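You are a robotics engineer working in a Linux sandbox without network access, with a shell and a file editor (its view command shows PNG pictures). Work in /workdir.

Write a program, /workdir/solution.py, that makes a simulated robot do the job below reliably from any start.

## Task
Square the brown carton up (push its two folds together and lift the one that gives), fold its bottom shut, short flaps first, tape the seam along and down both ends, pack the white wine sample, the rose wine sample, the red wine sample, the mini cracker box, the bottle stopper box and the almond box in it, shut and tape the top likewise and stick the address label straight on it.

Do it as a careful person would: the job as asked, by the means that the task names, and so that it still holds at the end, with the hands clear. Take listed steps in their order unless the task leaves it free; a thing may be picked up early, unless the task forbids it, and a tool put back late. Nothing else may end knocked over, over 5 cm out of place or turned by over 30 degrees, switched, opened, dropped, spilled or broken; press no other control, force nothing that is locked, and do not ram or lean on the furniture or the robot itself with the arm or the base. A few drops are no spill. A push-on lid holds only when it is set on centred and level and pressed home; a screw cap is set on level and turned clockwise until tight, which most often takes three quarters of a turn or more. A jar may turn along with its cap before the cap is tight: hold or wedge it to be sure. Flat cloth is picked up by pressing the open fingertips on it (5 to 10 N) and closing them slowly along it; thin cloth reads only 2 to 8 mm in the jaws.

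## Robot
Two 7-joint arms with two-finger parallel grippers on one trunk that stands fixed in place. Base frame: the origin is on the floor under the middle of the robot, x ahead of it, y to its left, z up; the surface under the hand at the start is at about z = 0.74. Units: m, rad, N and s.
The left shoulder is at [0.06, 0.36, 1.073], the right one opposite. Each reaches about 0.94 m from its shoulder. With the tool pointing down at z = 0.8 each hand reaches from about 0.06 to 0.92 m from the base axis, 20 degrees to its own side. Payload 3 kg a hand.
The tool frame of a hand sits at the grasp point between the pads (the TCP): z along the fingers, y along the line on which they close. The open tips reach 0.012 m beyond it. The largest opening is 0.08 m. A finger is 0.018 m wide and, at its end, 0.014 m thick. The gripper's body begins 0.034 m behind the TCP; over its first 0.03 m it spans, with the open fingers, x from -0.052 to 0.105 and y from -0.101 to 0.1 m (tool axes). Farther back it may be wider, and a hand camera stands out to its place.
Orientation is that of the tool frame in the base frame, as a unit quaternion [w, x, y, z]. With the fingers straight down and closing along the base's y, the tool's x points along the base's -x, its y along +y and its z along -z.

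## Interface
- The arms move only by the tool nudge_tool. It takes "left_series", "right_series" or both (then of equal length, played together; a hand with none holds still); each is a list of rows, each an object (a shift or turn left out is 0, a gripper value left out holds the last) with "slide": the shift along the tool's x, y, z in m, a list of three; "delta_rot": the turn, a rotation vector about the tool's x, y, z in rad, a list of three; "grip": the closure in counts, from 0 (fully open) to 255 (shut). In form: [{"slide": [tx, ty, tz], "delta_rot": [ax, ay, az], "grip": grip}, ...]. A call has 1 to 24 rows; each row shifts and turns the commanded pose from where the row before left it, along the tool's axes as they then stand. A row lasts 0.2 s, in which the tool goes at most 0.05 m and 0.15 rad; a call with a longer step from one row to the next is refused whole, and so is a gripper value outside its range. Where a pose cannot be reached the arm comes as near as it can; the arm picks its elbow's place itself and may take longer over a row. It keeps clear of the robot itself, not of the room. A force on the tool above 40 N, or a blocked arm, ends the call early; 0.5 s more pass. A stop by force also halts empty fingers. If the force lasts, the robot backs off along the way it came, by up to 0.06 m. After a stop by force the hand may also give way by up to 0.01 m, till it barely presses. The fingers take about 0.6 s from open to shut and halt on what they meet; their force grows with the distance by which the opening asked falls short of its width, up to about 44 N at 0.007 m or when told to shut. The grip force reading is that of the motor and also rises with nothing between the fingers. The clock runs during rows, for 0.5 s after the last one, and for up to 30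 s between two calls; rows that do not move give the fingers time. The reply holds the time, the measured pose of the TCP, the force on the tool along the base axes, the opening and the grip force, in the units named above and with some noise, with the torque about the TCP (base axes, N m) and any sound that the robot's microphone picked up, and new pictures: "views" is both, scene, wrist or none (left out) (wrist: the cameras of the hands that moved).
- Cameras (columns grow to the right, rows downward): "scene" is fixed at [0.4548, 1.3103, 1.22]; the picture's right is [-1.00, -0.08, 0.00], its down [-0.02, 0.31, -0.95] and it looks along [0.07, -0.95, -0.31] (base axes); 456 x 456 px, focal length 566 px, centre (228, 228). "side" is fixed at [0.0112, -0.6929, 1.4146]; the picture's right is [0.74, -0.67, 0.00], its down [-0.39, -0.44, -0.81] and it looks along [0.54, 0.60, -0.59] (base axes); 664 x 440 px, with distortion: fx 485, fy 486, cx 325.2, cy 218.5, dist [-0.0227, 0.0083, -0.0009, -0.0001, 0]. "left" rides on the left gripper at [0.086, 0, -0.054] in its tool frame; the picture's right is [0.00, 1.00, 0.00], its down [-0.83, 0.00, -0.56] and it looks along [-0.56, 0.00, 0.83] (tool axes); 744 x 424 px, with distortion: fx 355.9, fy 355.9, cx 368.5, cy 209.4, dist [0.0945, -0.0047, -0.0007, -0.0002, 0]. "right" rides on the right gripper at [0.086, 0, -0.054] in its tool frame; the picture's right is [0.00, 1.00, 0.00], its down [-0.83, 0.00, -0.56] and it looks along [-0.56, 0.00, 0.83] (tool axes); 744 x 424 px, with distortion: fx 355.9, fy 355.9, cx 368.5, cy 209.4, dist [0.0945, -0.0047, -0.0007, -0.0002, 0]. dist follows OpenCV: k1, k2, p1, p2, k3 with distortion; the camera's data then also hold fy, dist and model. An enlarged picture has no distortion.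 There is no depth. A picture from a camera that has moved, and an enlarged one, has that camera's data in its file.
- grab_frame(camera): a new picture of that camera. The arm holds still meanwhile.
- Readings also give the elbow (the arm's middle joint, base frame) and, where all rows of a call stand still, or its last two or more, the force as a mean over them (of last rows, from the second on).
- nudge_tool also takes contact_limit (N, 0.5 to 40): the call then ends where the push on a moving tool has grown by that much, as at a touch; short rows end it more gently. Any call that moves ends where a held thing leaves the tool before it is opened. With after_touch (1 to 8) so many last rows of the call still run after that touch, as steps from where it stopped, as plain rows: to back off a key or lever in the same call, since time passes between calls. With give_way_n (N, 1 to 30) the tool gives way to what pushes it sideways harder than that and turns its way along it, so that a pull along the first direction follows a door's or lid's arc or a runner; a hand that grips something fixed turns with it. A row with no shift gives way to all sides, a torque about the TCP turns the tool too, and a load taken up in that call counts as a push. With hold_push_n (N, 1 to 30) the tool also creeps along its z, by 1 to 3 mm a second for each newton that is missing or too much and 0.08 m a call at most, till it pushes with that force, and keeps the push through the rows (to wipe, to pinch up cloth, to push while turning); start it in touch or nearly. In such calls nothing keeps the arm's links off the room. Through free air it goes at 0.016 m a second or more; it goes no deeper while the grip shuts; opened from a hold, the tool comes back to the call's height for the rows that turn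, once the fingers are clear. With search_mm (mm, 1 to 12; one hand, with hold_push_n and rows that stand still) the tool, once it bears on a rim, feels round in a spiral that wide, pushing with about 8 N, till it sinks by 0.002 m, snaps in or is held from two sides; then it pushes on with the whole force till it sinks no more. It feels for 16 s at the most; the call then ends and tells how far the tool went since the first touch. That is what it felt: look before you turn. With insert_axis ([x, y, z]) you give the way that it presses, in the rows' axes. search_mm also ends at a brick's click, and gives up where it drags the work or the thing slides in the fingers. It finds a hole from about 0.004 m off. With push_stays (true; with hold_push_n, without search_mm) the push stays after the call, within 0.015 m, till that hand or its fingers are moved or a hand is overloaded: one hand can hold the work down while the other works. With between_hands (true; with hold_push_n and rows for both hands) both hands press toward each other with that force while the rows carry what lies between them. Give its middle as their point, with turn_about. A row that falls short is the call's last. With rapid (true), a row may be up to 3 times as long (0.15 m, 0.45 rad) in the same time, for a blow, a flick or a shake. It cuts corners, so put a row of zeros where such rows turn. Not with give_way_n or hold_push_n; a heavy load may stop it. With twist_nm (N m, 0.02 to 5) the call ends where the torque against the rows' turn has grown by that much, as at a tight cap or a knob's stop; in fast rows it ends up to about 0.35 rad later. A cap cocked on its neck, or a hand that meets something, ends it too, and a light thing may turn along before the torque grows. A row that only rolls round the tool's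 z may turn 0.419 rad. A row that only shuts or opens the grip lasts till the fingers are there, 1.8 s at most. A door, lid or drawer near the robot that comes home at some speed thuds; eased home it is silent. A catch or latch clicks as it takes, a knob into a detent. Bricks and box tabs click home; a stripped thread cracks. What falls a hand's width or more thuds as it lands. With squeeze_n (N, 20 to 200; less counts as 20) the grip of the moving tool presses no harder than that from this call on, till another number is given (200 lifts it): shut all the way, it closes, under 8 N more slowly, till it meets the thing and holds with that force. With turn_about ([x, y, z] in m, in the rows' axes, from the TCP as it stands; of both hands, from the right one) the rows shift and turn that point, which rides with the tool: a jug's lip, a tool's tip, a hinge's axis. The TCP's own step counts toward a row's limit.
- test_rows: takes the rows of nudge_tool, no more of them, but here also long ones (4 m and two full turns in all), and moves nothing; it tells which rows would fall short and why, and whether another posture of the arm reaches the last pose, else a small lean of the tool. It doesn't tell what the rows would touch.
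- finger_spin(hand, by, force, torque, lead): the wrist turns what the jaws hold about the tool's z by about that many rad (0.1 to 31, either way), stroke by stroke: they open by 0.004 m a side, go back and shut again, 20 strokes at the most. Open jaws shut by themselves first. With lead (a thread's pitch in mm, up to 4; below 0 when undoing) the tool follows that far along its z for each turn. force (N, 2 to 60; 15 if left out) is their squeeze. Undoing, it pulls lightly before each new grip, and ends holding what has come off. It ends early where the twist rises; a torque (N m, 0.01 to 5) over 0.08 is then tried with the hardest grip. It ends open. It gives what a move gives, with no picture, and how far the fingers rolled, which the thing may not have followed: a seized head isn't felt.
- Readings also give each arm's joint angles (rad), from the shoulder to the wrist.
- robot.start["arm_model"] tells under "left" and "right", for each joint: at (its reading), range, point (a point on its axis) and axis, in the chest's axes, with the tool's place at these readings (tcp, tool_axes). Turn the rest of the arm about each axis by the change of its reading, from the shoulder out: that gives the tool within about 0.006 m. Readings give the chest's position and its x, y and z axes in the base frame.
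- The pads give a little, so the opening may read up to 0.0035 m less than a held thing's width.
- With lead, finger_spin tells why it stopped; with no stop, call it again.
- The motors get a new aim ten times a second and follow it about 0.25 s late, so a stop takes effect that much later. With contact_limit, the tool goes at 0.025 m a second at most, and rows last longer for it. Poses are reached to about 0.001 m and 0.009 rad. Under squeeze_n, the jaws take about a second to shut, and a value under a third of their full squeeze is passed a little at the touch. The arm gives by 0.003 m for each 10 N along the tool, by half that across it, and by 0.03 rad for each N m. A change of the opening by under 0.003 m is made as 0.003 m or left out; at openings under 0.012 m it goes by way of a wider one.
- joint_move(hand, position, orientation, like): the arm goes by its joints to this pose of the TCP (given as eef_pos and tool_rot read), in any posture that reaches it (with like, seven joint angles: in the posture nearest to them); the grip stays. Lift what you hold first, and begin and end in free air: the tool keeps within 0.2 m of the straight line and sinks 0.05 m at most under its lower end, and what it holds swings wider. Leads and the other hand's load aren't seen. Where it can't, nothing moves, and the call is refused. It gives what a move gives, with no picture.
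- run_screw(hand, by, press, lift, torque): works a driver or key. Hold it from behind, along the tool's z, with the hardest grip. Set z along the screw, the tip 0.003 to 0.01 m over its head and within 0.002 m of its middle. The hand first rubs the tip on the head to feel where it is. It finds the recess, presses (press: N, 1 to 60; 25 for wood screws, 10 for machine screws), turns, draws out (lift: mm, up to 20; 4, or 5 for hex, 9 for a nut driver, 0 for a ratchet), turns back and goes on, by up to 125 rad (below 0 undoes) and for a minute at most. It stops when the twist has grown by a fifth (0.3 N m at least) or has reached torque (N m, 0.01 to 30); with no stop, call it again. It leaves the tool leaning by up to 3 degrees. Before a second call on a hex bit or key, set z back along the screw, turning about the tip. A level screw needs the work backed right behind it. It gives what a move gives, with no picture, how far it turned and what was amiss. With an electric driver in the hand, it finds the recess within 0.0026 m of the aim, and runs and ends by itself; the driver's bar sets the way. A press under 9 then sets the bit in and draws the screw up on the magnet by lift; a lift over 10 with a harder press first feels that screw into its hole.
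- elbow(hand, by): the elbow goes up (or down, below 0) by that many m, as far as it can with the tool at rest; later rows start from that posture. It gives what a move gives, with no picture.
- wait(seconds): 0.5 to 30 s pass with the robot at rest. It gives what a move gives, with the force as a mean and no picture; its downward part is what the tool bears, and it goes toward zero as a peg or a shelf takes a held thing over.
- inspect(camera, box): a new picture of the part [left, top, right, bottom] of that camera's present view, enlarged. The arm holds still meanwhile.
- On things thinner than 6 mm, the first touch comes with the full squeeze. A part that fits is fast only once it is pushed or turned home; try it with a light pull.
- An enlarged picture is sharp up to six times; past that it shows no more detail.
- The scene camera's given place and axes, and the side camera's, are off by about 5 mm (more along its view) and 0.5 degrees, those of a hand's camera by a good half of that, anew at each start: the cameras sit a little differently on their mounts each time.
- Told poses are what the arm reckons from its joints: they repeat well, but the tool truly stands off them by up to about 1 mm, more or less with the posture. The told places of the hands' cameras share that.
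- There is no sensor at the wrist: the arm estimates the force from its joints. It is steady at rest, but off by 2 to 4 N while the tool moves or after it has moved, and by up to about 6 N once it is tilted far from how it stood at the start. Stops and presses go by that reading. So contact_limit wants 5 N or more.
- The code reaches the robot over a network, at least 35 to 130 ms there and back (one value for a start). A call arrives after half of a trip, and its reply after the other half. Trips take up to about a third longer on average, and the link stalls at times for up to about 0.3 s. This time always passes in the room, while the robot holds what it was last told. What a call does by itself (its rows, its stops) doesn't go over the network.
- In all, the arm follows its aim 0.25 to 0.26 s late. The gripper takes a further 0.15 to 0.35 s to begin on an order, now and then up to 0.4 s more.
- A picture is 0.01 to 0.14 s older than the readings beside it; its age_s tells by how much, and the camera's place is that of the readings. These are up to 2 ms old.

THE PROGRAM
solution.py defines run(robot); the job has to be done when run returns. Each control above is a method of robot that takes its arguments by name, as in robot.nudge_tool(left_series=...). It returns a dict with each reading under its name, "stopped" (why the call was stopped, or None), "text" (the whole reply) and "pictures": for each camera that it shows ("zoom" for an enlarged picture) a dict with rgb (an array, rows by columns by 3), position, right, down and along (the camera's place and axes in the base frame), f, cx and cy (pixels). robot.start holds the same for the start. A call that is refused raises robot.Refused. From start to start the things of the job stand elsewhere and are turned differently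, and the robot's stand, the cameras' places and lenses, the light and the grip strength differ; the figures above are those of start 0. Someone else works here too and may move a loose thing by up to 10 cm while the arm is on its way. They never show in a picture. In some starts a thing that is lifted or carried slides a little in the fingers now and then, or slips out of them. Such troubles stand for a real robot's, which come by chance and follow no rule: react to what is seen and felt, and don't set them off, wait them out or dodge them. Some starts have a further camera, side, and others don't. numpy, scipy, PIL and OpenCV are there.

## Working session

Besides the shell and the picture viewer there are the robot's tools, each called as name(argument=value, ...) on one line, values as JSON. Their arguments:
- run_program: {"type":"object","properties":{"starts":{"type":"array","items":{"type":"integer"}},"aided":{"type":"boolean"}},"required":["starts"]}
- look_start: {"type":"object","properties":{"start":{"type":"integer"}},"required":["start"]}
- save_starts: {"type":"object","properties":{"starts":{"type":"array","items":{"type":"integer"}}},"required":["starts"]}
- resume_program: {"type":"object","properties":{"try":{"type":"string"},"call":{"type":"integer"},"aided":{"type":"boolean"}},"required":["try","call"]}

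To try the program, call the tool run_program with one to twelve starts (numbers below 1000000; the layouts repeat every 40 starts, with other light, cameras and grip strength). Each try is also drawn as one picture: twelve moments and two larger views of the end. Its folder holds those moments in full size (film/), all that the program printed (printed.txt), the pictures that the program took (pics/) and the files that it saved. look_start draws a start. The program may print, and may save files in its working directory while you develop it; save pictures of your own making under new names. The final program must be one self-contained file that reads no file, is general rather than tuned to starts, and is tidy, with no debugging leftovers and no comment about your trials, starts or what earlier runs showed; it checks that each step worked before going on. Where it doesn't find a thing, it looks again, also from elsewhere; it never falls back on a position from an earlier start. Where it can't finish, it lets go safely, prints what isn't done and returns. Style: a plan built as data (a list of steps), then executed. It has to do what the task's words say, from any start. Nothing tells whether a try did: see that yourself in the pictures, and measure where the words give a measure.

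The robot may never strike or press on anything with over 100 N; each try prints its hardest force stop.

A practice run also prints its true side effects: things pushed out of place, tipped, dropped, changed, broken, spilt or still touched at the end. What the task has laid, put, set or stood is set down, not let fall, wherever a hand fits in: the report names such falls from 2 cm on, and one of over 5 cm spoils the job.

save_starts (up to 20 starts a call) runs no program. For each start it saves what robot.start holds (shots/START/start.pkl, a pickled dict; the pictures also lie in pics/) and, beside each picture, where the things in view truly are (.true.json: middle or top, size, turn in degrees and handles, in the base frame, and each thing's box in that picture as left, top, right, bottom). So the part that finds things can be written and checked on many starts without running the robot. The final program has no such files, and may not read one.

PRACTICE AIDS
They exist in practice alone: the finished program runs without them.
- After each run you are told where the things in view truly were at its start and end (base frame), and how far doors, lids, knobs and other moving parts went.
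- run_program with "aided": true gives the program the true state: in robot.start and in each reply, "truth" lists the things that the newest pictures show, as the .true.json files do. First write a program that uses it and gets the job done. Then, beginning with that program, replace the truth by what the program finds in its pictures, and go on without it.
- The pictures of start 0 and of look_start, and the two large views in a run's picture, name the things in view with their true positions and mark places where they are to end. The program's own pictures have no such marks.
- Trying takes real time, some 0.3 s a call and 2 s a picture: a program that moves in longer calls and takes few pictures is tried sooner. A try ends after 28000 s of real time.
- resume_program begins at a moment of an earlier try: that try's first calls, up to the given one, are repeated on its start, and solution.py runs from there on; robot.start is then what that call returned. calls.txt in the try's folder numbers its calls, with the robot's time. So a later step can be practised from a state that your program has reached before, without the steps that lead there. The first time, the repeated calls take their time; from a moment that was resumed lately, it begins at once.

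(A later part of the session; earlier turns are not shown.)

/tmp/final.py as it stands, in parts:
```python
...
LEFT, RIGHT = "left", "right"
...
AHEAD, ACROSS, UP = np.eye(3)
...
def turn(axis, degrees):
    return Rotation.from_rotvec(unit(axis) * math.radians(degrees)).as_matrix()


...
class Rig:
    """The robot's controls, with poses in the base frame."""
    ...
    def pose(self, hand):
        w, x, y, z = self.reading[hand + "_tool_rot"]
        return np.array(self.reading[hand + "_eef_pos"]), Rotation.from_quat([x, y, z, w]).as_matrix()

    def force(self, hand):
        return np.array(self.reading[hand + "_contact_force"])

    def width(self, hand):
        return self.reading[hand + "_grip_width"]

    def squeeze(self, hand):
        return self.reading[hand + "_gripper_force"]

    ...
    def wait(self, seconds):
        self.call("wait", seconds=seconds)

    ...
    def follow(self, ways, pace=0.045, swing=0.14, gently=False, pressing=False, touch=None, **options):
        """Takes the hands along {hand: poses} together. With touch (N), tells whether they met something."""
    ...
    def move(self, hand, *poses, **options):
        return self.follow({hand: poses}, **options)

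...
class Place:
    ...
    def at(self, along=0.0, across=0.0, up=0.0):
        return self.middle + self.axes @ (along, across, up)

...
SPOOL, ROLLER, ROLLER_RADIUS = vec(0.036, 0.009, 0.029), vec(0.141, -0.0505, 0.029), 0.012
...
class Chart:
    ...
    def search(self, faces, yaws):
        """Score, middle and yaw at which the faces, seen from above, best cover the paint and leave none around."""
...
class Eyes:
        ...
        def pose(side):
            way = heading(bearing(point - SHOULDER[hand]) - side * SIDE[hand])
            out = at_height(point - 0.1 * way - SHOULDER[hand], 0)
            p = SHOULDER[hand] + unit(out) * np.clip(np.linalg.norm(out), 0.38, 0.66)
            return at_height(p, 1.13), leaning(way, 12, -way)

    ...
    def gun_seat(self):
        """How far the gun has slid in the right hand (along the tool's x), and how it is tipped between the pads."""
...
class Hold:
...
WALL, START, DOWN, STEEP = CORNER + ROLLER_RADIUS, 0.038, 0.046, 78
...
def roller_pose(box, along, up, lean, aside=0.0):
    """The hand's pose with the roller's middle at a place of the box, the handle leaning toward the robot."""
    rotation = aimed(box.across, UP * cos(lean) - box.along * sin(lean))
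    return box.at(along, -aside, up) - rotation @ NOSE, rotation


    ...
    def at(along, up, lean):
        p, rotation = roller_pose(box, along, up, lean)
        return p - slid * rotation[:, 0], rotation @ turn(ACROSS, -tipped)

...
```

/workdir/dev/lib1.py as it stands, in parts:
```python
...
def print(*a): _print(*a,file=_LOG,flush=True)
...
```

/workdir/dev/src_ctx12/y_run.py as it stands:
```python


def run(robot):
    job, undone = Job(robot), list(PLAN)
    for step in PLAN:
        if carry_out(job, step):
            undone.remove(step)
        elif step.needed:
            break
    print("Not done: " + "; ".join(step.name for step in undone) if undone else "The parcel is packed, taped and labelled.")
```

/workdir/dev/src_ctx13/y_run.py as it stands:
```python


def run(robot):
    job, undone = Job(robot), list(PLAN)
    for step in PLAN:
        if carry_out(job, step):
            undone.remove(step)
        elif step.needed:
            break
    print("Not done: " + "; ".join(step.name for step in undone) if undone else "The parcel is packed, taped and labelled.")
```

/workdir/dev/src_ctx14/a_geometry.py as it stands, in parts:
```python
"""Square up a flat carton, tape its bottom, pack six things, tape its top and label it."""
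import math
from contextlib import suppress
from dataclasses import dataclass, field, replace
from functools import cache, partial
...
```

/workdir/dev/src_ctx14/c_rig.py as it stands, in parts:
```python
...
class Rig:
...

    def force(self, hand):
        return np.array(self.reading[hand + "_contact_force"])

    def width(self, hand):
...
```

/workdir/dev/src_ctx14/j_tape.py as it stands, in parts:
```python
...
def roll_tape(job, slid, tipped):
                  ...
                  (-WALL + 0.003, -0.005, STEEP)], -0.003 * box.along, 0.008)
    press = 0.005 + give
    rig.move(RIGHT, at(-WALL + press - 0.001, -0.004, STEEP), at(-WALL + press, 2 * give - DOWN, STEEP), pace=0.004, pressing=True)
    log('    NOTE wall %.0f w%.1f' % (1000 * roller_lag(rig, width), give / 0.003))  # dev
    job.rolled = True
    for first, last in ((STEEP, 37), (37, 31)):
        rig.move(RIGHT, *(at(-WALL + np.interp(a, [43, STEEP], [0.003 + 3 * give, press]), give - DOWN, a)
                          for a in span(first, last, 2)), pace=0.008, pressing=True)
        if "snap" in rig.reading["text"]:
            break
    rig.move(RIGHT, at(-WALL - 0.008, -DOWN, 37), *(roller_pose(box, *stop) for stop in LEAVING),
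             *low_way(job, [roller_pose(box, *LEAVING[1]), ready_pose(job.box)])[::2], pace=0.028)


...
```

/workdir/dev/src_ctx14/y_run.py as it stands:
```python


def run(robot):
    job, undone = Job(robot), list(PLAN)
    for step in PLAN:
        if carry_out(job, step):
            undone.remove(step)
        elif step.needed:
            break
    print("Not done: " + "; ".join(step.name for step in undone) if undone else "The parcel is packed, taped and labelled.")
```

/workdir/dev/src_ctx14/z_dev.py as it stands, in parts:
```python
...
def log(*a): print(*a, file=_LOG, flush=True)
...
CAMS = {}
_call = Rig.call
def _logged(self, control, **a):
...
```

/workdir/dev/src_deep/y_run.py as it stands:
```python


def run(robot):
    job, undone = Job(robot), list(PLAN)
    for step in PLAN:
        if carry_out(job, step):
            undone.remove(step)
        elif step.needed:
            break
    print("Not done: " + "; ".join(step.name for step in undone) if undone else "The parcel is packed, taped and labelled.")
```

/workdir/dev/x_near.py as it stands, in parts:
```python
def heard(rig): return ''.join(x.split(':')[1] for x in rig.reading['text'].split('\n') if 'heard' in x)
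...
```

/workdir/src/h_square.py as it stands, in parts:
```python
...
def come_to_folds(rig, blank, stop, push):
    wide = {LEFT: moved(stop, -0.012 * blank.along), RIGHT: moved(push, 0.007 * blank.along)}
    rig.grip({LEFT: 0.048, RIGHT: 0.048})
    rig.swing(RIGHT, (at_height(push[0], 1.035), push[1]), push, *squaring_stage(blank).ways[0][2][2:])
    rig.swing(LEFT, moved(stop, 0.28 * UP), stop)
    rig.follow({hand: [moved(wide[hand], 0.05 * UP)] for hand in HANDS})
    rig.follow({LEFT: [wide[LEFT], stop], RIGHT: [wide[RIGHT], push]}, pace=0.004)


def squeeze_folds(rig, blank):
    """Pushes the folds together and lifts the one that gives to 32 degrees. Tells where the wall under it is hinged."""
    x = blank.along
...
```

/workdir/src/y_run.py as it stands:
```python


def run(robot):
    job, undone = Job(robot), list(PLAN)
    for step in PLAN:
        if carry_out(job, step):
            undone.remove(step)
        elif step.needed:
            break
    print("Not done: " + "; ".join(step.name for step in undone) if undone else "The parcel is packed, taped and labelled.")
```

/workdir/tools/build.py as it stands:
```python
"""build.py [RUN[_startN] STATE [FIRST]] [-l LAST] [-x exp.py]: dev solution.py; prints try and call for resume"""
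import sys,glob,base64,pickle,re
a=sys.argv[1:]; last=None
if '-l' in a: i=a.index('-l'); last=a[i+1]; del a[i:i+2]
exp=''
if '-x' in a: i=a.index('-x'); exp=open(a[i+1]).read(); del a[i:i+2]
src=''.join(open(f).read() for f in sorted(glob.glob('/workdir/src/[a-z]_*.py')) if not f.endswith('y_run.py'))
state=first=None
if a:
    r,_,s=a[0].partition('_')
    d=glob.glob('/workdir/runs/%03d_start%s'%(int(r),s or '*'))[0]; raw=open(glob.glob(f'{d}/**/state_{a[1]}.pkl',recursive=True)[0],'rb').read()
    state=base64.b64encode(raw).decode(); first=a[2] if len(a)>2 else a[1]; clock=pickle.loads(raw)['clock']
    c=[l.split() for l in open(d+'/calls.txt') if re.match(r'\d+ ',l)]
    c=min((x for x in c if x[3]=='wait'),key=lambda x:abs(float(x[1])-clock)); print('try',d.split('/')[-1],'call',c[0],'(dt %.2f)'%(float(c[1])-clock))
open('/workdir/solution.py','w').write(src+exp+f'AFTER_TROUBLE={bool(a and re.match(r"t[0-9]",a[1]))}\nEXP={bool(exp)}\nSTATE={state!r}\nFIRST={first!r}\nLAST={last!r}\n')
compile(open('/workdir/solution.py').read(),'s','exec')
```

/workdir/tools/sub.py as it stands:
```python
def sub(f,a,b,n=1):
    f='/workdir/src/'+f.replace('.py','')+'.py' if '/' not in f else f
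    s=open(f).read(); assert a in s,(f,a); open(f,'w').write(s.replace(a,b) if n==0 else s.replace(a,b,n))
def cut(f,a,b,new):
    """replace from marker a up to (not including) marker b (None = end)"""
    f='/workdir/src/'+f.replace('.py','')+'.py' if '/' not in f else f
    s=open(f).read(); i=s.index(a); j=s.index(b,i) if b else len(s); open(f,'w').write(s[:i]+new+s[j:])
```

```bash
cd /workdir && cat > tools/tl.py <<'P'
import glob,re,sys,numpy as np
rows=[]
for r in sys.argv[1:]:
  for d in sorted(glob.glob('/workdir/runs/%03d_start*'%int(r))):
    L=open(d+'/log.txt').read().split('\n'); k=0
    while k<len(L):
        if L[k].startswith('    lag'):
            R=[l for l in L[k-8:k] if re.match(r'[ .][\d.]+ r ',l)][-3:]
            cm=next(l for l in L[k::-1] if 'CMP box' in l); h=next(l for l in L[k::-1] if 'handle' in l)
            j=next((j for j in range(k,len(L)) if L[j].startswith('    tape 1')),None)
            if j is None: break
            felt=next(l for l in L[k:j] if 'felt' in l).split()[-1]; w=next(l for l in L[k:j] if 'NOTE wall' in l).split()[-1]
            v=np.array(re.findall(r'\[(.*?)\]',L[j])[1].split(),int); n=next((i for i,x in enumerate(v) if x<7),15)
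            cm2=next(l for l in L[j::-1] if 'CMP box' in l)
            P=lambda l,i=0:np.array(re.findall(r'\[(.*?)\]',l)[i].split(),float)
            rows.append((n,'%s %s n%d felt %s %s boxerr %d F0 %s F1 %s e1 %s F2 %s moved %d h %s'%(d.split('/')[-1].replace('start',''),'B' if 'z0.92' in cm else 'T',n,felt,w,P(cm,1)[0],P(R[0],2).astype(int)[0],P(R[1],2).astype(int)[[0,2]],P(R[1],1).astype(int)[0],P(R[2],2).astype(int)[[0,2]],1000*(P(cm2)[0]-P(cm)[0]),re.sub(' +',' ',h.split('handle')[1])[:40]))); k=j
        k+=1
for n,s in sorted(rows):
    if n<15: print(s)
P
python3 tools/tl.py 100 102
```

```text
102_88 B n3 felt -2.1 w1.0 boxerr 1 F0 2 F1 [ 0 -3] e1 0 F2 [1 0] moved 1 h  3.5 [-1.1 0.7 1.8 -2.5 -0.3] 0.90 [-0. 
102_88 T n3 felt -1.3 w1.0 boxerr 1 F0 2 F1 [ 1 -3] e1 1 F2 [1 4] moved 1 h  -0.0 [-5.7 1.1 1.6 1. -0.4] 0.90 [ 1. -
100_25 B n7 felt 0.7 w0.1 boxerr 1 F0 10 F1 [ 3 -6] e1 1 F2 [4 0] moved 3 h  -0.0 [-6.6 0.2 1.4 0.7 0.5] 0.90 [ 1. -
100_25 T n7 felt 1.0 w0.1 boxerr 0 F0 9 F1 [ 4 -5] e1 0 F2 [ 4 -1] moved 3 h  0.7 [-6.2 -0. 1.9 1.3 0.1] 0.89 [ 2. 0.
100_68 T n7 felt -0.4 w0.0 boxerr 0 F0 6 F1 [-1 -4] e1 -1 F2 [ 0 -1] moved 1 h  1.7 [-4.2 -0.4 1.6 0.2 -0.1] 0.90 [ 1. 
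102_83 B n7 felt 1.5 w0.0 boxerr 0 F0 7 F1 [ 2 -4] e1 0 F2 [2 1] moved 2 h  1.0 [-5.5 -1.7 1.8 1. 0.2] 0.93 [2. 0. 
102_87 B n7 felt 0.4 w0.9 boxerr 1 F0 1 F1 [-2 -2] e1 1 F2 [-3 -1] moved 4 h  0.2 [-6. -0.1 1.4 2.2 0. ] 0.93 [ 2. -1
102_88 T n7 felt -2.1 w1.0 boxerr 1 F0 3 F1 [ 1 -4] e1 0 F2 [2 0] moved 0 h  1.2 [-3.9 0.8 2.2 -0.5 -0.1] 0.87 [-1. 
100_2 B n8 felt 0.6 w0.5 boxerr 0 F0 3 F1 [ 0 -1] e1 0 F2 [-2  2] moved 2 h  1.2 [-6.3 0.7 2. 1.7 0.3] 0.86 [ 2. -1.
100_11 B n11 felt -1.2 w0.2 boxerr 0 F0 8 F1 [ 2 -4] e1 0 F2 [3 4] moved 1 h  0.7 [-6. -0.8 2. 0.9 0.2] 0.90 [ 0. -1.
100_16 B n11 felt -0.4 w0.2 boxerr 1 F0 7 F1 [ 1 -8] e1 -1 F2 [2 0] moved 4 h  0.7 [-6. -1. 2.2 0.8 0.3] 0.92 [-0. -1.
100_6 B n11 felt -0.9 w0.0 boxerr 0 F0 6 F1 [ 2 -2] e1 0 F2 [3 6] moved 2 h  -0.5 [-7.5 -1.5 2.4 1.2 0.1] 0.89 [-1. 
100_68 B n11 felt -1.4 w0.0 boxerr 0 F0 5 F1 [ 0 -7] e1 1 F2 [0 3] moved 2 h  -0.8 [-7.4 -0.1 1.6 0.9 0.5] 0.88 [-1. 
102_80 B n11 felt -0.0 w0.8 boxerr 1 F0 7 F1 [4 0] e1 0 F2 [1 2] moved 2 h  -0.0 [-6.9 1. 1.4 1.5 0.1] 0.93 [ 2. -1
102_88 B n11 felt -0.6 w1.0 boxerr 1 F0 2 F1 [ 0 -4] e1 0 F2 [-1  2] moved 3 h  1.5 [-2.6 1.4 1.7 -0.3 -0.4] 0.92 [ 0. 
102_94 B n11 felt -1.0 w0.3 boxerr 0 F0 6 F1 [ 1 -3] e1 0 F2 [0 0] moved 2 h  -0.5 [-5.7 0.9 1.1 0.6 0.6] 0.89 [-0. -
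102_99 B n11 felt -6.7 w0.0 boxerr 1 F0 9 F1 [6 0] e1 1 F2 [9 5] moved 3 h  -4.8 [-10.2 0.6 1. -1.4 0.3] 0.84 [-6. 
100_10 B n12 felt -2.1 w0.0 boxerr 0 F0 7 F1 [1 0] e1 1 F2 [2 9] moved 0 h  0.5 [-5.7 0.8 0.7 0.1 0.5] 0.87 [-1. -0
100_12 B n12 felt 0.4 w0.0 boxerr 1 F0 5 F1 [ 0 -6] e1 -1 F2 [-1  0] moved 3 h  0.7 [-2.2 1.3 -0. 0.5 0. ] 0.69 [ 1. -1
100_13 B n12 felt -2.0 w0.0 boxerr 0 F0 3 F1 [0 0] e1 1 F2 [-1 10] moved 2 h  3.2 [-3. -1.4 2.4 -1.1 0. ] 0.84 [-1. -
100_5 B n12 felt -0.7 w0.1 boxerr 0 F0 8 F1 [ 4 -5] e1 0 F2 [3 2] moved 3 h  1.2 [-2.5 -0.1 0.8 -0.7 0.1] 0.88 [-1. 
102_100 B n12 felt -1.2 w0.0 boxerr 0 F0 2 F1 [-1 -1] e1 1 F2 [-1  5] moved 2 h  -0.3 [-7.6 -1.2 2. 3.1 0.5] 0.90 [-0. -
102_102 B n12 felt -0.0 w0.0 boxerr 0 F0 3 F1 [-4 -1] e1 -1 F2 [-3  5] moved 3 h  2.2 [-4.5 -1.5 2. 0.1 -0. ] 0.89 [ 1. -
102_81 B n12 felt -0.4 w1.0 boxerr 0 F0 6 F1 [ 3 -5] e1 0 F2 [1 2] moved 3 h  2.5 [-3.3 -0.6 1.9 -0.5 0. ] 0.88 [ 1. 
102_84 B n12 felt -0.9 w0.5 boxerr -2 F0 4 F1 [ 3 -3] e1 1 F2 [0 2] moved 3 h  1.2 [-3.3 1.1 1.1 0.6 0.3] 0.87 [ 1. -1
102_95 B n12 felt -0.5 w0.0 boxerr -1 F0 9 F1 [3 0] e1 0 F2 [4 5] moved 3 h  0.5 [ 2.5 0.1 0.9 0.5 -0.1] 0.95 [ 0. -
102_97 B n12 felt -1.4 w0.0 boxerr 0 F0 8 F1 [ 3 -2] e1 1 F2 [2 4] moved 2 h  1.7 [-3.9 -0.4 1.8 -0.3 0.5] 0.89 [-1. 
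```

```bash
cd /workdir && grep -h "^WALL" dev/src*/j_tape.py; ls -d dev/src*; sh tools/l.sh 102_99 186 262 | grep -v jm | head -70
```

```text
WALL, DOWN = CORNER + ROLLER_RADIUS, 0.046
WALL, DOWN = CORNER + ROLLER_RADIUS, 0.046
WALL, START, DOWN, STEEP = CORNER + ROLLER_RADIUS, 0.038, 0.046, 78
WALL, START, DOWN, STEEP = CORNER + ROLLER_RADIUS, 0.038, 0.046, 78
WALL, START, DOWN, STEEP = CORNER + ROLLER_RADIUS, 0.038, 0.046, 78
WALL = CORNER + ROLLER_RADIUS
WALL, DOWN = CORNER + ROLLER_RADIUS, 0.046
dev/src_ctx10
dev/src_ctx11
dev/src_ctx12
dev/src_ctx13
dev/src_ctx14
dev/src_ctx6
dev/src_ctx7
dev/src_ctx8
dev/src_deep
. find carton 0.87 0.99 142 [0.5808 0.0994 108.3425]
 CMP carton [0.581 0.099] -72 err [2 -1] -0.7 
.190.0 l [0.583 0.315 1.12 ] e [0 0 1] 0.00 F [1 0 -1] w0.048 
.190.0 r [0.583 -0.225 1.12 ] e [-1 -1 0] 0.00 F [1 0 0] w0.048 
.194.9 l [0.507 0.319 0.804] e [-1 0 0] 0.01 F [1 1 2] w0.048 
.194.9 r [0.654 -0.118 0.804] e [1 0 -1] 0.00 F [0 1 0] w0.048 
.198.8 l [0.512 0.308 0.756] e [1 0 2] 0.00 F [0 3 1] w0.048 
.198.8 r [0.651 -0.112 0.754] e [0 0 -1] 0.00 F [0 0 0] w0.048 
 201.9 r [0.646 -0.096 0.754] e [9 -26 1] 0.00 F [1 -1 0] w0.048 row 13 (right hand): changed by as mu
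 203.5 l [0.511 0.313 0.756] e [-1 3 0] 0.00 F [-2 8 3] w0.048 
 203.5 r [0.644 -0.093 0.759] e [1 -5 -1] 0.01 F [2 -7 -1] w0.048 
 204.5 l [0.511 0.314 0.756] e [-1 4 0] 0.01 F [-2 11 3] w0.048 
 204.5 r [0.644 -0.091 0.759] e [2 -6 -1] 0.01 F [3 -12 0] w0.048 
 205.5 l [0.51 0.315 0.756] e [-1 5 0] 0.00 F [-3 13 3] w0.048 
 205.5 r [0.644 -0.091 0.76 ] e [3 -8 0] 0.01 F [4 -14 0] w0.048 
 206.5 l [0.51 0.316 0.756] e [-2 6 0] 0.01 F [-4 16 3] w0.048 
 206.5 r [0.643 -0.089 0.76 ] e [3 -10 0] 0.01 F [6 -17 0] w0.048 
 209.1 r [0.638 -0.074 0.831] e [3 -9 -4] 0.01 F [1 -2 0] w0.048 row 9 (right hand): passed its limit 
TROUBLE stopped in row 9 (right hand): passed its limit at 40 N (the readings are from after the @square_up:1472 squeeze_folds:1448 move:325
.211.4 l [0.51 0.318 0.784] e [0 1 -1] 0.00 F [-1 6 -1] w0.048 
.211.4 r [0.638 -0.072 0.86 ] e [1 -1 -1] 0.00 F [2 -4 -2] w0.048 
.213.0 r [0.637 -0.072 1.061] e [-1 0 1] 0.00 F [0 1 0] w0.048 
.218.1 l [0.509 0.319 1.061] e [0 0 1] 0.00 F [1 1 -1] w0.048 
 carton [0.6019 0.0354 -71.7548 3.9907] 333 0.92 [0. 0.]
 CMP tube [0.602 0.035] -72 err [0 5] 0.2 angle 3
. find carton 0.87 0.99 154 [0.5771 0.1108 108.161 ]
 CMP carton [0.577 0.111] -72 err [2 0] 0.2 
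.230.3 l [0.581 0.37 1.12 ] e [0 0 0] 0.00 F [0 1 0] w0.000 
.230.3 r [0.581 -0.171 1.12 ] e [0 0 0] 0.00 F [2 0 1] w0.000 
.232.3 l [0.577 0.225 0.94 ] e [0 -1 0] 0.01 F [0 2 1] w0.000 
.232.3 r [0.578 -0.003 0.94 ] e [0 1 0] 0.00 F [1 0 0] w0.000 
.234.7 l [0.578 0.226 0.777] e [1 0 1] 0.00 F [-1 1 1] w0.000 
.234.7 r [0.577 -0.005 0.777] e [0 -1 1] 0.00 F [0 1 2] w0.000 
 237.3 l [0.577 0.226 0.763] e [0 1 5] 0.00 F [-5 4 14] w0.000 
 237.3 r [0.577 -0.004 0.766] e [0 0 8] 0.00 F [-3 -3 19] w0.000 
 238.5 l [0.578 0.218 0.764] e [2 3 5] 0.01 F [-2 11 12] w0.000 
 238.5 r [0.584 -0.013 0.766] e [1 2 8] 0.00 F [-2 3 16] w0.000 
.241.0 l [0.576 0.214 1. ] e [-1 -1 0] 0.00 F [1 1 1] w0.000 
.241.0 r [0.585 -0.014 0.999] e [1 1 -1] 0.01 F [0 2 0] w0.000 
. find carton 0.87 0.99 154 [0.5805 0.1005 109.9263]
 CMP carton [0.58 0.101] -70 err [1 -2] -0.1 
.247.9 l [0.577 0.38 1.12 ] e [0 -1 0] 0.00 F [2 0 0] w0.048 
.247.9 r [0.577 -0.159 1.12 ] e [0 -1 -1] 0.00 F [0 0 0] w0.048 
.253.1 l [0.501 0.319 0.805] e [-1 0 1] 0.00 F [0 0 2] w0.048 
.253.1 r [0.66 -0.115 0.805] e [1 0 1] 0.00 F [-1 -1 0] w0.048 
.256.9 l [0.506 0.308 0.754] e [0 0 0] 0.00 F [0 2 1] w0.048 
.256.9 r [0.656 -0.111 0.754] e [-1 -2 0] 0.00 F [0 -1 0] w0.048 
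 260.3 r [0.649 -0.093 0.754] e [9 -24 0] 0.00 F [0 -1 -1] w0.048 row 14 (right hand): changed by as mu
 261.9 l [0.503 0.313 0.754] e [-1 3 0] 0.00 F [-2 8 2] w0.048 
 261.9 r [0.649 -0.09 0.76 ] e [2 -4 0] 0.01 F [4 -10 -1] w0.048 
```

```bash
cd /workdir; diff <(sed -n '/^def roll_tape/,/^def fetch/p' dev/src_ctx11/j_tape.py) <(sed -n '/^def roll_tape/,/^def fetch/p' dev/src_ctx12/j_tape.py) | cut -c1-170 | head -40; sh tools/l.sh 102_88 355 385 ' l ' | head -24
```

```text
3a4
>     give = np.interp(rig.squeeze(RIGHT), [24, 36], [0.003, 0])  # a weak grip yields, so the hand presses farther
9c10
<     def round_corner(stops, outward):
---
>     def round_corner(stops, outward, pace):
11c12
<         rig.move(RIGHT, *(at(*stop) for stop in stops), pace=0.004, pressing=True)
---
>         rig.move(RIGHT, *(at(*stop) for stop in stops), pace=pace, pressing=True)
19,22c20,24
<     rig.move(RIGHT, *(at(WALL + gap, -DOWN, -5) for gap in (0.018, 0.01, 0.004, 0, -0.004, -0.007)), pace=0.028, pressing=True)
<     round_corner([(WALL - 0.0045, -0.04, -5), (WALL - 0.0045, -0.01, -5),
<                   *((CORNER + 0.008 * cos(a), 0.002 + 0.01 * sin(a), min(7, a / 5)) for a in range(0, 91, 15)),
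<                   (0.108, 0.011, 4)], 0.0015 * UP)
---
>     rig.move(RIGHT, *(at(WALL + gap, -START, -5) for gap in (0.018, 0.01, 0.004, 0, -0.004, -0.007 - give)),
>              pace=0.028, pressing=True)
>     round_corner([(WALL - 0.005 - 2 * give, 0.004 - START, -5), (WALL - 0.005 - 3 * give, -0.01, -5),
>                   *((CORNER + 0.007 * cos(a) - 3 * give, 0.002 + 0.01 * sin(a), min(7, a / 5)) for a in range(0, 91, 15)),
>                   (0.108, 0.011, 4)], 0.0015 * UP, 0.004)
24,25c26,29
<     steady_box(rig, job.box)
<     slid, _ = gun_shift(job)
---
>     box.middle = job.box.middle
>     slid += at(0.095, 0.0135, 0)[0][2] - rig.pose(RIGHT)[0][2]  # the roller rests on the flaps, so the hand's height tells
>     log('    NOTE felt %.1f' % (1000 * slid))  # dev
>     steady_box(rig, box)
28,35c32,36
<     slid, _ = gun_shift(job)
<     round_corner([*((-CORNER - 0.013 * sin(a), 0.002 + 0.009 * cos(a), 48 + a / 13) for a in span(0, 90, 15)),
<                   (-WALL + 0.003, -0.006, 55)], -0.003 * box.along)
<     weak = np.interp(rig.squeeze(RIGHT), [21, 33], [1, 0])  # a weak grip keeps giving way, so the hand keeps following
<     press, lean = 0.0075 + 0.0105 * weak, 55 + 5 * weak
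<     rig.move(RIGHT, *(at(-WALL + 0.007, up, 55) for up in (-0.004, -0.003)), at(-WALL + press, -DOWN, lean),
<              pace=0.004, pressing=True)
<     log('    NOTE wall %.0f w%.1f' % (1000 * roller_lag(rig, width), weak))  # dev
---
>     round_corner([*((-CORNER - 0.012 * sin(a), 0.002 + 0.009 * cos(a), 48 + a / 3) for a in span(0, 90, 15)),
.355.2 r [0.662 0.155 1.121] e [0 1 1] 0.01 F [0 1 -3] w0.023 
 lag 8.5
 356.0 r [0.662 0.154 1.12 ] e [0 1 2] 0.01 F [0 1 2] w0.022 heard: rip
 NOTE felt -2.1
 369.4 r [0.299 0.148 1.083] e [-1 1 2] 0.01 F [-6 -1 2] w0.022 heard: rip, rip, rip, rip
 373.8 r [0.231 0.146 0.992] e [-3 1 1] 0.01 F [-6 1 -4] w0.022 heard: rip
 lag 3.3
 376.9 r [0.236 0.146 0.956] e [-3 1 0] 0.01 F [-7 1 -5] w0.023 heard: rip, rip
 NOTE wall 9 w1.0
 381.7 r [0.328 0.148 1.047] e [-2 1 1] 0.01 F [-6 1 -4] w0.023 heard: snap
```

```bash
cd /workdir && for s in 88 81 87; do grep -E '^[ .][0-9.]+ r |lag|felt|handle' runs/102_start$s/log.txt | awk '/handle/{buf=$0; n=0; on=1; next} on{buf=buf "\n" $0; n++} /felt/{print buf; on=0}' | sed -E 's/ +/ /g; s/\[ /[/g' | cut -c1-110; echo; done
```

```text
 handle 3.5 [-1.1 0.7 1.8 -2.5 -0.3] 0.90 [-0. -1. -0.]
.345.8 r [0.707 0.155 1.062] e [1 0 1] 0.02 F [2 1 -4] w0.023 
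 351.2 r [0.662 0.155 1.117] e [0 1 1] 0.01 F [0 2 -3] w0.023 heard: rip
.352.7 r [0.663 0.154 1.117] e [1 1 2] 0.02 F [1 0 0] w0.023 
 lag 12.5
.353.5 r [0.664 0.154 1.117] e [1 0 0] 0.02 F [1 0 -2] w0.023 
 lag 12.2
.354.4 r [0.663 0.154 1.12 ] e [1 0 2] 0.01 F [1 0 -2] w0.023 
 lag 10.0
.355.2 r [0.662 0.155 1.121] e [0 1 1] 0.01 F [0 1 -3] w0.023 
 lag 8.5
 356.0 r [0.662 0.154 1.12 ] e [0 1 2] 0.01 F [0 1 2] w0.022 heard: rip
 NOTE felt -2.1
 handle 1.5 [-2.6 1.4 1.7 -0.3 -0.4] 0.92 [0. -1. 1.]
 497.1 r [0.709 0.151 1.063] e [2 0 0] 0.02 F [2 1 -6] w0.022 heard: rip
.502.6 r [0.664 0.152 1.118] e [0 0 0] 0.01 F [0 1 -4] w0.022 
 504.0 r [0.663 0.153 1.12 ] e [-1 2 3] 0.00 F [-1 1 2] w0.022 heard: rip
 lag 3.6
 504.9 r [0.662 0.152 1.118] e [-1 1 4] 0.00 F [-2 1 2] w0.022 heard: rip
 NOTE felt -0.6
 handle -0.0 [-5.7 1.1 1.6 1. -0.4] 0.90 [1. -1. -0.]
 1102.4 r [0.704 0.152 0.98 ] e [2 -1 2] 0.03 F [2 2 -5] w0.022 
 1107.8 r [0.658 0.154 1.033] e [1 0 0] 0.01 F [1 2 -3] w0.022 heard: rip
 1109.3 r [0.657 0.155 1.037] e [-1 1 4] 0.01 F [1 3 4] w0.022 
 lag 4.2
 1110.1 r [0.657 0.155 1.035] e [0 1 4] 0.00 F [-2 1 5] w0.022 heard: rip
 NOTE felt -1.3
 handle 1.2 [-3.9 0.8 2.2 -0.5 -0.1] 0.87 [-1. -1. 1.]
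.1252.4 r [0.705 0.153 0.979] e [2 -1 1] 0.02 F [3 2 -5] w0.022 
 1257.8 r [0.659 0.155 1.034] e [0 0 1] 0.01 F [1 2 -4] w0.023 heard: rip, rip, rip
.1259.3 r [0.66 0.154 1.036] e [1 -1 3] 0.02 F [2 2 0] w0.023 
 lag 11.3
.1260.1 r [0.66 0.154 1.036] e [2 -1 2] 0.02 F [2 2 -1] w0.023 
 lag 10.9
.1261.0 r [0.658 0.154 1.038] e [0 0 3] 0.01 F [2 2 1] w0.023 
 lag 7.9
 1261.8 r [0.657 0.155 1.036] e [-1 1 2] 0.01 F [-1 0 3] w0.022 heard: rip
 NOTE felt -2.1

 handle 2.5 [-3.3 -0.6 1.9 -0.5 0. ] 0.88 [1. -2. 1.]
 404.3 r [0.707 0.162 1.062] e [2 0 1] 0.02 F [6 0 -6] w0.023 heard: rip
 409.7 r [0.661 0.165 1.118] e [0 1 1] 0.01 F [3 1 -5] w0.023 heard: rip, rip, rip
 411.1 r [0.66 0.166 1.12 ] e [-1 2 4] 0.01 F [1 1 2] w0.022 
 lag 4.8
 412.0 r [0.66 0.166 1.118] e [0 1 4] 0.01 F [1 0 4] w0.022 heard: rip
 NOTE felt -0.4
 handle 2.7 [-2.9 0.3 1.9 -0.2 0. ] 0.88 [1. -0. 0.]
 1049.5 r [0.726 0.175 0.979] e [1 -1 1] 0.02 F [4 1 -8] w0.022 heard: rip
 1054.9 r [0.681 0.174 1.034] e [1 0 1] 0.01 F [4 -1 -3] w0.023 heard: rip, rip, rip
.1056.3 r [0.681 0.175 1.036] e [0 0 4] 0.01 F [2 -1 2] w0.022 
 lag 4.3
 1057.2 r [0.679 0.175 1.034] e [-1 0 4] 0.01 F [1 1 3] w0.022 heard: rip
 NOTE felt -0.1

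 handle 0.2 [-6. -0.1 1.4 2.2 0. ] 0.93 [2. -1. 0.]
 386.6 r [0.73 0.146 1.064] e [2 -2 2] 0.02 F [1 0 -6] w0.022 heard: rip
 392.0 r [0.685 0.148 1.12 ] e [1 0 3] 0.01 F [-2 -1 -2] w0.022 heard: rip, rip
.393.2 r [0.684 0.147 1.119] e [0 0 3] 0.01 F [-3 -1 -1] w0.022 
 lag 2.8
 394.0 r [0.683 0.148 1.117] e [0 0 3] 0.01 F [-2 -1 1] w0.022 heard: rip
 NOTE felt 0.4
 handle 0.5 [-6.1 0.5 1.5 2.3 -0.1] 0.95 [2. -1. -0.]
 942.9 r [0.727 0.154 0.979] e [2 -1 1] 0.02 F [0 -1 -6] w0.022 heard: rip
 948.3 r [0.68 0.155 1.035] e [0 0 2] 0.00 F [-1 -2 -3] w0.022 heard: rip, rip
.949.5 r [0.68 0.155 1.035] e [0 0 2] 0.01 F [-3 -2 1] w0.022 
 lag 2.7
 950.3 r [0.679 0.155 1.033] e [0 0 3] 0.01 F [-2 -1 1] w0.022 heard: rip
 NOTE felt 0.4
```

```bash
cd /workdir && sed -i "s/rows.append((n,'%s %s n%d/rows.append((n,('RIP ' if 'rip' in R[0] else '--- ')+'%s %s n%d/; s/    if n<15: print(s)/    print(s)/" tools/tl.py && python3 tools/tl.py 90 92 100 102 2>&1 | awk '{print $1,$4}' | sort | uniq -c; python3 tools/tl.py 90 92 100 102 | grep -E '^---' | cut -c1-110
python3 - <<'P'
exec(open('tools/sub.py').read())
sub('j_tape','CORNER + ROLLER_RADIUS, 0.038, 0.046, 78','CORNER + ROLLER_RADIUS, 0.042, 0.046, 78')
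sub('j_tape','''    rig.move(RIGHT, *(at(WALL + gap, -START, -5) for gap in (0.018, 0.01, 0.004, 0, -0.004, -0.007 - give)),
             pace=0.028, pressing=True)
''','''    for gaps in (0.018, 0.01, 0.004, 0, -0.004), (0.006, 0.006, -0.002), (0.012, 0.012, 0):
        rig.move(RIGHT, *(at(WALL + gap, -START, -5) for gap in (*gaps, -0.007 - give)), pace=0.028, pressing=True)
        if rig.heard("rip"):  # the tape's end has stuck
            break
''')
sub('j_tape','if "snap" in rig.reading["text"]:','if rig.heard("snap"):')
sub('c_rig','''    def force(self, hand):
        return np.array(self.reading[hand + "_contact_force"])
''','''    def heard(self, sound):
        return any(sound in re.findall(r"\\w+", line) for line in self.reading["text"].splitlines() if "heard" in line)
''')
sub('a_geometry','import math\n','import math\nimport re\n')
sub('z_dev','_call = Rig.call','Rig.force = lambda self, hand: np.array(self.reading[hand + "_contact_force"])\n_call = Rig.call')
sub('h_square','''    rig.follow({LEFT: [wide[LEFT], stop], RIGHT: [wide[RIGHT], push]}, pace=0.004)
''','''    rig.follow({LEFT: [wide[LEFT], stop], RIGHT: [wide[RIGHT], push]}, pace=0.004)
    for _ in range(3):  # the folds lock if the stop is a little too high
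        if abs(rig.pose(LEFT)[0][2] - stop[0][2]) > 0.0008:
            rig.move(LEFT, stop)
''')
P
python3 tools/build.py 102_88 tape -l gun
```

```text
      2 --- n3
      1 --- n7
     19 RIP n11
     14 RIP n12
     42 RIP n15
      8 RIP n7
      4 RIP n8
--- 102_88 B n3 felt -2.1 w1.0 boxerr 1 F0 2 F1 [ 0 -3] e1 0 F2 [1 0] moved 1 h  3.5 [-1.1 0.7 1.8 -2.5 -0.3] 
--- 102_88 T n3 felt -1.3 w1.0 boxerr 1 F0 2 F1 [ 1 -3] e1 1 F2 [1 4] moved 1 h  -0.0 [-5.7 1.1 1.6 1. -0.4] 0
--- 102_88 T n7 felt -2.1 w1.0 boxerr 1 F0 3 F1 [ 1 -4] e1 0 F2 [2 0] moved 0 h  1.2 [-3.9 0.8 2.2 -0.5 -0.1] 
try 102_start88 call 142 (dt 0.00)
```

```bash
cd /workdir && python3 - <<'P'
exec(open('tools/sub.py').read())
sub('c_rig','''any(sound in re.findall(r"\\w+", line) for line in self.reading["text"].splitlines() if "heard" in line)''','''bool(re.search(rf"heard:.*\\b{sound}\\b", self.reading["text"]))''')
P
grep -n "def heard" -A2 src/c_rig.py; python3 tools/build.py 102_88 tape -l gun
```

```text
29:    def heard(self, sound):
30-        return bool(re.search(rf"heard:.*\b{sound}\b", self.reading["text"]))
31-
try 102_start88 call 142 (dt 0.00)
```

resume_program(try="102_start88", call=142, aided=true)

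```text
start 88: the program ran to its end; ended at 583 s after 141 calls; force stops 0; side effects: none; picture: runs/103_start88/film.png
truly, at the start (base frame, m): brown carton middle [0.523, 0.191, 0.742], turned -55.0 degrees; white wine sample middle [0.365, 0.31, 0.758], turned 90.0 degrees; brown carton inside top [0.487, 0.165, 0.828], turned -55.0 degrees; rose wine sample middle [0.336, 0.483, 0.758], turned 66.0 degrees; red wine sample middle [0.486, 0.579, 0.758], turned -79.0 degrees; mini cracker box middle [0.472, 0.442, 0.757], turned 86.0 degrees; bottle stopper box middle [0.749, 0.255, 0.756], turned -120.0 degrees; almond box middle [0.67, 0.506, 0.755], turned -95.0 degrees; address label middle [0.537, -0.383, 0.815], turned -62.0 degrees; brown carton back bottom flap middle [0.544, -0.003, 0.752], turned to 0.0 degrees (shut 90.0, open 0.0); brown carton right bottom flap middle [0.567, -0.029, 0.745], turned to -0.0 degrees (shut 90.0, open 0.0); brown carton front bottom flap middle [0.446, 0.137, 0.742], turned to 0.0 degrees (shut 90.0, open 0.0); brown carton back wall middle [0.621, 0.051, 0.752], turned to 178.0 degrees (shut 90.0, open 0.0); brown carton left bottom flap middle [0.429, 0.168, 0.749], turned to 0.0 degrees (shut 90.0, open 0.0); brown carton left wall middle [0.503, 0.219, 0.749], turned to 2.0 degrees (shut 90.0, open 0.0); brown carton left top flap middle [0.577, 0.271, 0.749], turned to 0.0 degrees (shut 90.0, open 0.0)
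truly, at the end (base frame, m): brown carton middle [0.537, 0.251, 0.876], turned -180.0 degrees; white wine sample middle [0.592, 0.474, 0.758], turned 90.0 degrees; brown carton inside top [0.537, 0.165, 0.921], turned -180.0 degrees; rose wine sample middle [0.39, 0.523, 0.758], turned 90.0 degrees; red wine sample middle [0.486, 0.579, 0.758], turned -79.0 degrees; mini cracker box middle [0.472, 0.442, 0.757], turned 86.0 degrees; bottle stopper box middle [0.749, 0.255, 0.756], turned -120.0 degrees; almond box middle [0.67, 0.506, 0.755], turned -95.0 degrees; address label middle [0.537, -0.383, 0.815], turned -62.0 degrees; brown carton front bottom flap middle [0.537, 0.208, 0.927], turned to 90.2 degrees (shut 90.0, open 0.0); brown carton back bottom flap middle [0.537, 0.121, 0.927], turned to 90.2 degrees (shut 90.0, open 0.0); brown carton back wall middle [0.537, 0.078, 0.876], turned to 90.2 degrees (shut 90.0, open 0.0); brown carton left bottom flap middle [0.615, 0.165, 0.923], turned to 90.0 degrees (shut 90.0, open 0.0); brown carton right bottom flap middle [0.458, 0.164, 0.923], turned to 90.0 degrees (shut 90.0, open 0.0); brown carton left wall middle [0.659, 0.165, 0.876], turned to 89.8 degrees (shut 90.0, open 0.0); brown carton right wall middle [0.415, 0.164, 0.876], turned to 89.8 degrees (shut 90.0, open 0.0)
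truly, parts that move: brown carton back bottom flap turns from 90 (shut) to 0 (open) degrees: 0 at the start, -2.7 to 90.3 on the way, 90.2 at the end; brown carton right bottom flap turns from 90 (shut) to 0 (open) degrees: -0 at the start, -0.1 to 120.6 on the way, 90 at the end; brown carton front bottom flap turns from 90 (shut) to 0 (open) degrees: 0 at the start, -1.5 to 90.3 on the way, 90.2 at the end; brown carton back wall turns from 90 (shut) to 0 (open) degrees: 178 at the start, 45 to 178 on the way, 90.2 at the end; brown carton left bottom flap turns from 90 (shut) to 0 (open) degrees: 0 at the start, 0 to 121 on the way, 90 at the end; brown carton left wall turns from 90 (shut) to 0 (open) degrees: 2 at the start, 2 to 135 on the way, 89.8 at the end; brown carton left top flap turns from 90 (shut) to 0 (open) degrees: 0 at the start, 0 to 0.3 on the way, 0.3 at the end; brown carton back top flap turns from 90 (shut) to 0 (open) degrees: 0 at the start, 0 to 1.2 on the way, 1.1 at the end
tape the bottom: the tape has a gap
```

```bash
cd /workdir && cat > tools/t.sh <<'P'
for d in runs/$1_start*; do grep -E '^[ .][0-9.]+ r |lag|felt|handle|  tape 1' $d/log.txt | awk '/  tape 1/{print} /handle/{buf=$0; n=0; on=1; next} on{buf=buf "\n" $0; n++} /felt/{print buf; on=0}' | sed -E 's/ +/ /g; s/\[ /[/g' | cut -c1-110; done
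P
sh tools/t.sh 103
```

```text
 handle 2.5 [-2.8 0.4 1.8 0.6 0.3] 0.90 [1. -1. 1.]
.346.0 r [0.709 0.148 1.059] e [2 0 1] 0.02 F [3 1 -4] w0.022 
.347.5 r [0.708 0.149 1.059] e [1 0 1] 0.02 F [2 2 -4] w0.022 
.348.9 r [0.708 0.148 1.058] e [2 0 1] 0.02 F [2 2 -5] w0.022 
 354.4 r [0.664 0.149 1.117] e [0 0 2] 0.01 F [1 1 -4] w0.023 heard: rip
.356.0 r [0.664 0.149 1.119] e [1 0 2] 0.02 F [3 1 0] w0.023 
 lag 10.8
.356.9 r [0.663 0.149 1.118] e [1 0 1] 0.02 F [3 2 -2] w0.023 
 lag 9.5
.357.7 r [0.663 0.149 1.122] e [0 0 2] 0.00 F [-1 2 -1] w0.023 
 lag 7.9
 358.6 r [0.66 0.15 1.119] e [-1 1 2] 0.01 F [-2 2 2] w0.022 heard: rip
 NOTE felt -1.7
 tape 1 [32 29 31 30 33 32 37 40 46 47 46 31] [1 1 1 1 1 1 1 0 0 1 1 2 2 1 1]
 tape 1 [30 29 30 32 34 34 39 40 43 46 48 33] [0 2 1 1 1 1 1 1 0 1 0 1 2 2 1]
 handle 0.7 [-3.7 1. 1.6 -0.2 -0.5] 0.90 [-1. -1. 0.]
.498.2 r [0.71 0.149 1.059] e [2 -1 0] 0.02 F [1 1 -5] w0.022 
.499.6 r [0.709 0.15 1.059] e [2 -1 1] 0.02 F [1 1 -5] w0.022 
 501.2 r [0.709 0.15 1.059] e [1 -1 1] 0.02 F [2 1 -5] w0.022 heard: rip
 506.6 r [0.664 0.151 1.117] e [-1 0 2] 0.01 F [-1 1 -3] w0.023 heard: rip
 508.3 r [0.664 0.15 1.119] e [1 -1 2] 0.02 F [1 0 -1] w0.023 heard: rip
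 lag 11.8
.509.1 r [0.664 0.15 1.119] e [0 -1 1] 0.02 F [0 1 -2] w0.023 
 lag 12.9
.510.0 r [0.663 0.15 1.121] e [0 -1 1] 0.01 F [0 1 -3] w0.023 
 lag 11.2
.510.8 r [0.663 0.15 1.122] e [-1 -1 1] 0.01 F [1 0 -2] w0.023 
 lag 10.2
.511.7 r [0.662 0.152 1.124] e [-1 1 1] 0.01 F [-2 1 -4] w0.022 
 lag 2.5
 512.5 r [0.663 0.151 1.122] e [0 0 2] 0.01 F [-1 1 2] w0.022 heard: rip
 NOTE felt -4.8
 tape 1 [32 29 31 31 31 33 37 41 44 47 47 32] [21 18 19 18 15 15 15 13 13 14 11 2 1 1 0]
```

```bash
cd /workdir && cat > dev/e_dab.py <<'P'

def roll_tape(job, slid, tipped):
    rig, box = job.rig, job.box
    def at(along, up, lean):
        p, rotation = roller_pose(box, along, up, lean)
        return p - slid * rotation[:, 0], rotation @ turn(ACROSS, -tipped)
    log('X squeeze', rig.squeeze(RIGHT), rig.width(RIGHT))
    for lean, gaps in ((-5, (0.004, 0, -0.004, -0.01)), (7, (0.004, 0, -0.004, -0.01)), (-5, (0.004, -0.004, -0.012, -0.02)), (7, (0.004, -0.004, -0.012, -0.02))):
        rig.move(RIGHT, at(WALL + 0.012, -START, lean), pace=0.01, pressing=True); rig.wait(1); f0 = rig.force(RIGHT); t0 = np.array(rig.reading['right_torque'])
        rig.move(RIGHT, *(at(WALL + g, -START, lean) for g in gaps), pace=0.028, pressing=True); h = rig.heard('rip')
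        rig.wait(1); log('X', lean, gaps, h, rig.heard('rip'), rig.force(RIGHT) - f0, (np.array(rig.reading['right_torque']) - t0) / 0.177, rig.width(RIGHT), 'left', rig.force(LEFT))
        log('X', job.eyes.gun_seat())
    raise KeyboardInterrupt
def exp(job): return True
P
python3 tools/build.py 102_88 tape -l gun -x dev/e_dab.py
```

```text
try 102_start88 call 142 (dt 0.00)
```

resume_program(try="102_start88", call=142, aided=true)

```text
start 88: the program ran to its end; ended at 371 s after 47 calls; force stops 0; side effects: parcel back bottom is still touched; parcel front bottom is still touched; parcel gun is still touched; picture: runs/104_start88/film.png
truly, at the start (base frame, m): brown carton middle [0.523, 0.191, 0.742], turned -55.0 degrees; white wine sample middle [0.365, 0.31, 0.758], turned 90.0 degrees; brown carton inside top [0.487, 0.165, 0.828], turned -55.0 degrees; rose wine sample middle [0.336, 0.483, 0.758], turned 66.0 degrees; red wine sample middle [0.486, 0.579, 0.758], turned -79.0 degrees; mini cracker box middle [0.472, 0.442, 0.757], turned 86.0 degrees; bottle stopper box middle [0.749, 0.255, 0.756], turned -120.0 degrees; almond box middle [0.67, 0.506, 0.755], turned -95.0 degrees; address label middle [0.537, -0.383, 0.815], turned -62.0 degrees; brown carton back bottom flap middle [0.544, -0.003, 0.752], turned to 0.0 degrees (shut 90.0, open 0.0); brown carton right bottom flap middle [0.567, -0.029, 0.745], turned to -0.0 degrees (shut 90.0, open 0.0); brown carton front bottom flap middle [0.446, 0.137, 0.742], turned to 0.0 degrees (shut 90.0, open 0.0); brown carton back wall middle [0.621, 0.051, 0.752], turned to 178.0 degrees (shut 90.0, open 0.0); brown carton left bottom flap middle [0.429, 0.168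, 0.749], turned to 0.0 degrees (shut 90.0, open 0.0); brown carton left wall middle [0.503, 0.219, 0.749], turned to 2.0 degrees (shut 90.0, open 0.0); brown carton left top flap middle [0.577, 0.271, 0.749], turned to 0.0 degrees (shut 90.0, open 0.0)
truly, at the end (base frame, m): brown carton middle [0.533, 0.251, 0.876], turned 180.0 degrees; white wine sample middle [0.592, 0.474, 0.758], turned 90.0 degrees; rose wine sample middle [0.39, 0.523, 0.758], turned 90.0 degrees; red wine sample middle [0.486, 0.579, 0.758], turned -79.0 degrees; mini cracker box middle [0.472, 0.442, 0.757], turned 86.0 degrees; bottle stopper box middle [0.749, 0.255, 0.756], turned -120.0 degrees; almond box middle [0.67, 0.506, 0.755], turned -95.0 degrees; address label middle [0.537, -0.383, 0.815], turned -62.0 degrees; brown carton back bottom flap middle [0.532, 0.121, 0.927], turned to 90.1 degrees (shut 90.0, open 0.0); brown carton front bottom flap middle [0.533, 0.208, 0.927], turned to 90.1 degrees (shut 90.0, open 0.0); brown carton right bottom flap middle [0.454, 0.165, 0.923], turned to 89.8 degrees (shut 90.0, open 0.0); red tape gun middle [0.687, 0.161, 1.029], turned -9.0 degrees; brown carton left bottom flap middle [0.611, 0.164, 0.923], turned to 89.8 degrees (shut 90.0, open 0.0); brown carton back wall middle [0.532, 0.077, 0.876], turned to 90.1 degrees (shut 90.0, open 0.0); brown carton right wall middle [0.411, 0.165, 0.876], turned to 89.9 degrees (shut 90.0, open 0.0); brown carton left wall middle [0.654, 0.163, 0.876], turned to 89.9 degrees (shut 90.0, open 0.0)
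truly, parts that move: brown carton back bottom flap turns from 90 (shut) to 0 (open) degrees: 0 at the start, 0 to 90.1 on the way, 90.1 at the end; brown carton right bottom flap turns from 90 (shut) to 0 (open) degrees: -0 at the start, -0 to 89.8 on the way, 89.8 at the end; brown carton front bottom flap turns from 90 (shut) to 0 (open) degrees: 0 at the start, 0 to 90.1 on the way, 90.1 at the end; brown carton back wall turns from 90 (shut) to 0 (open) degrees: 178 at the start, 90.1 to 178 on the way, 90.1 at the end; brown carton left bottom flap turns from 90 (shut) to 0 (open) degrees: 0 at the start, 0 to 89.8 on the way, 89.8 at the end; brown carton left wall turns from 90 (shut) to 0 (open) degrees: 2 at the start, 2 to 89.9 on the way, 89.9 at the end; brown carton left top flap turns from 90 (shut) to 0 (open) degrees: 0 at the start, 0 to 0.3 on the way, 0.3 at the end; brown carton front top flap turns from 90 (shut) to 0 (open) degrees: 1.5 at the start, 1.5 to 1.5 on the way, 1.5 at the end
```

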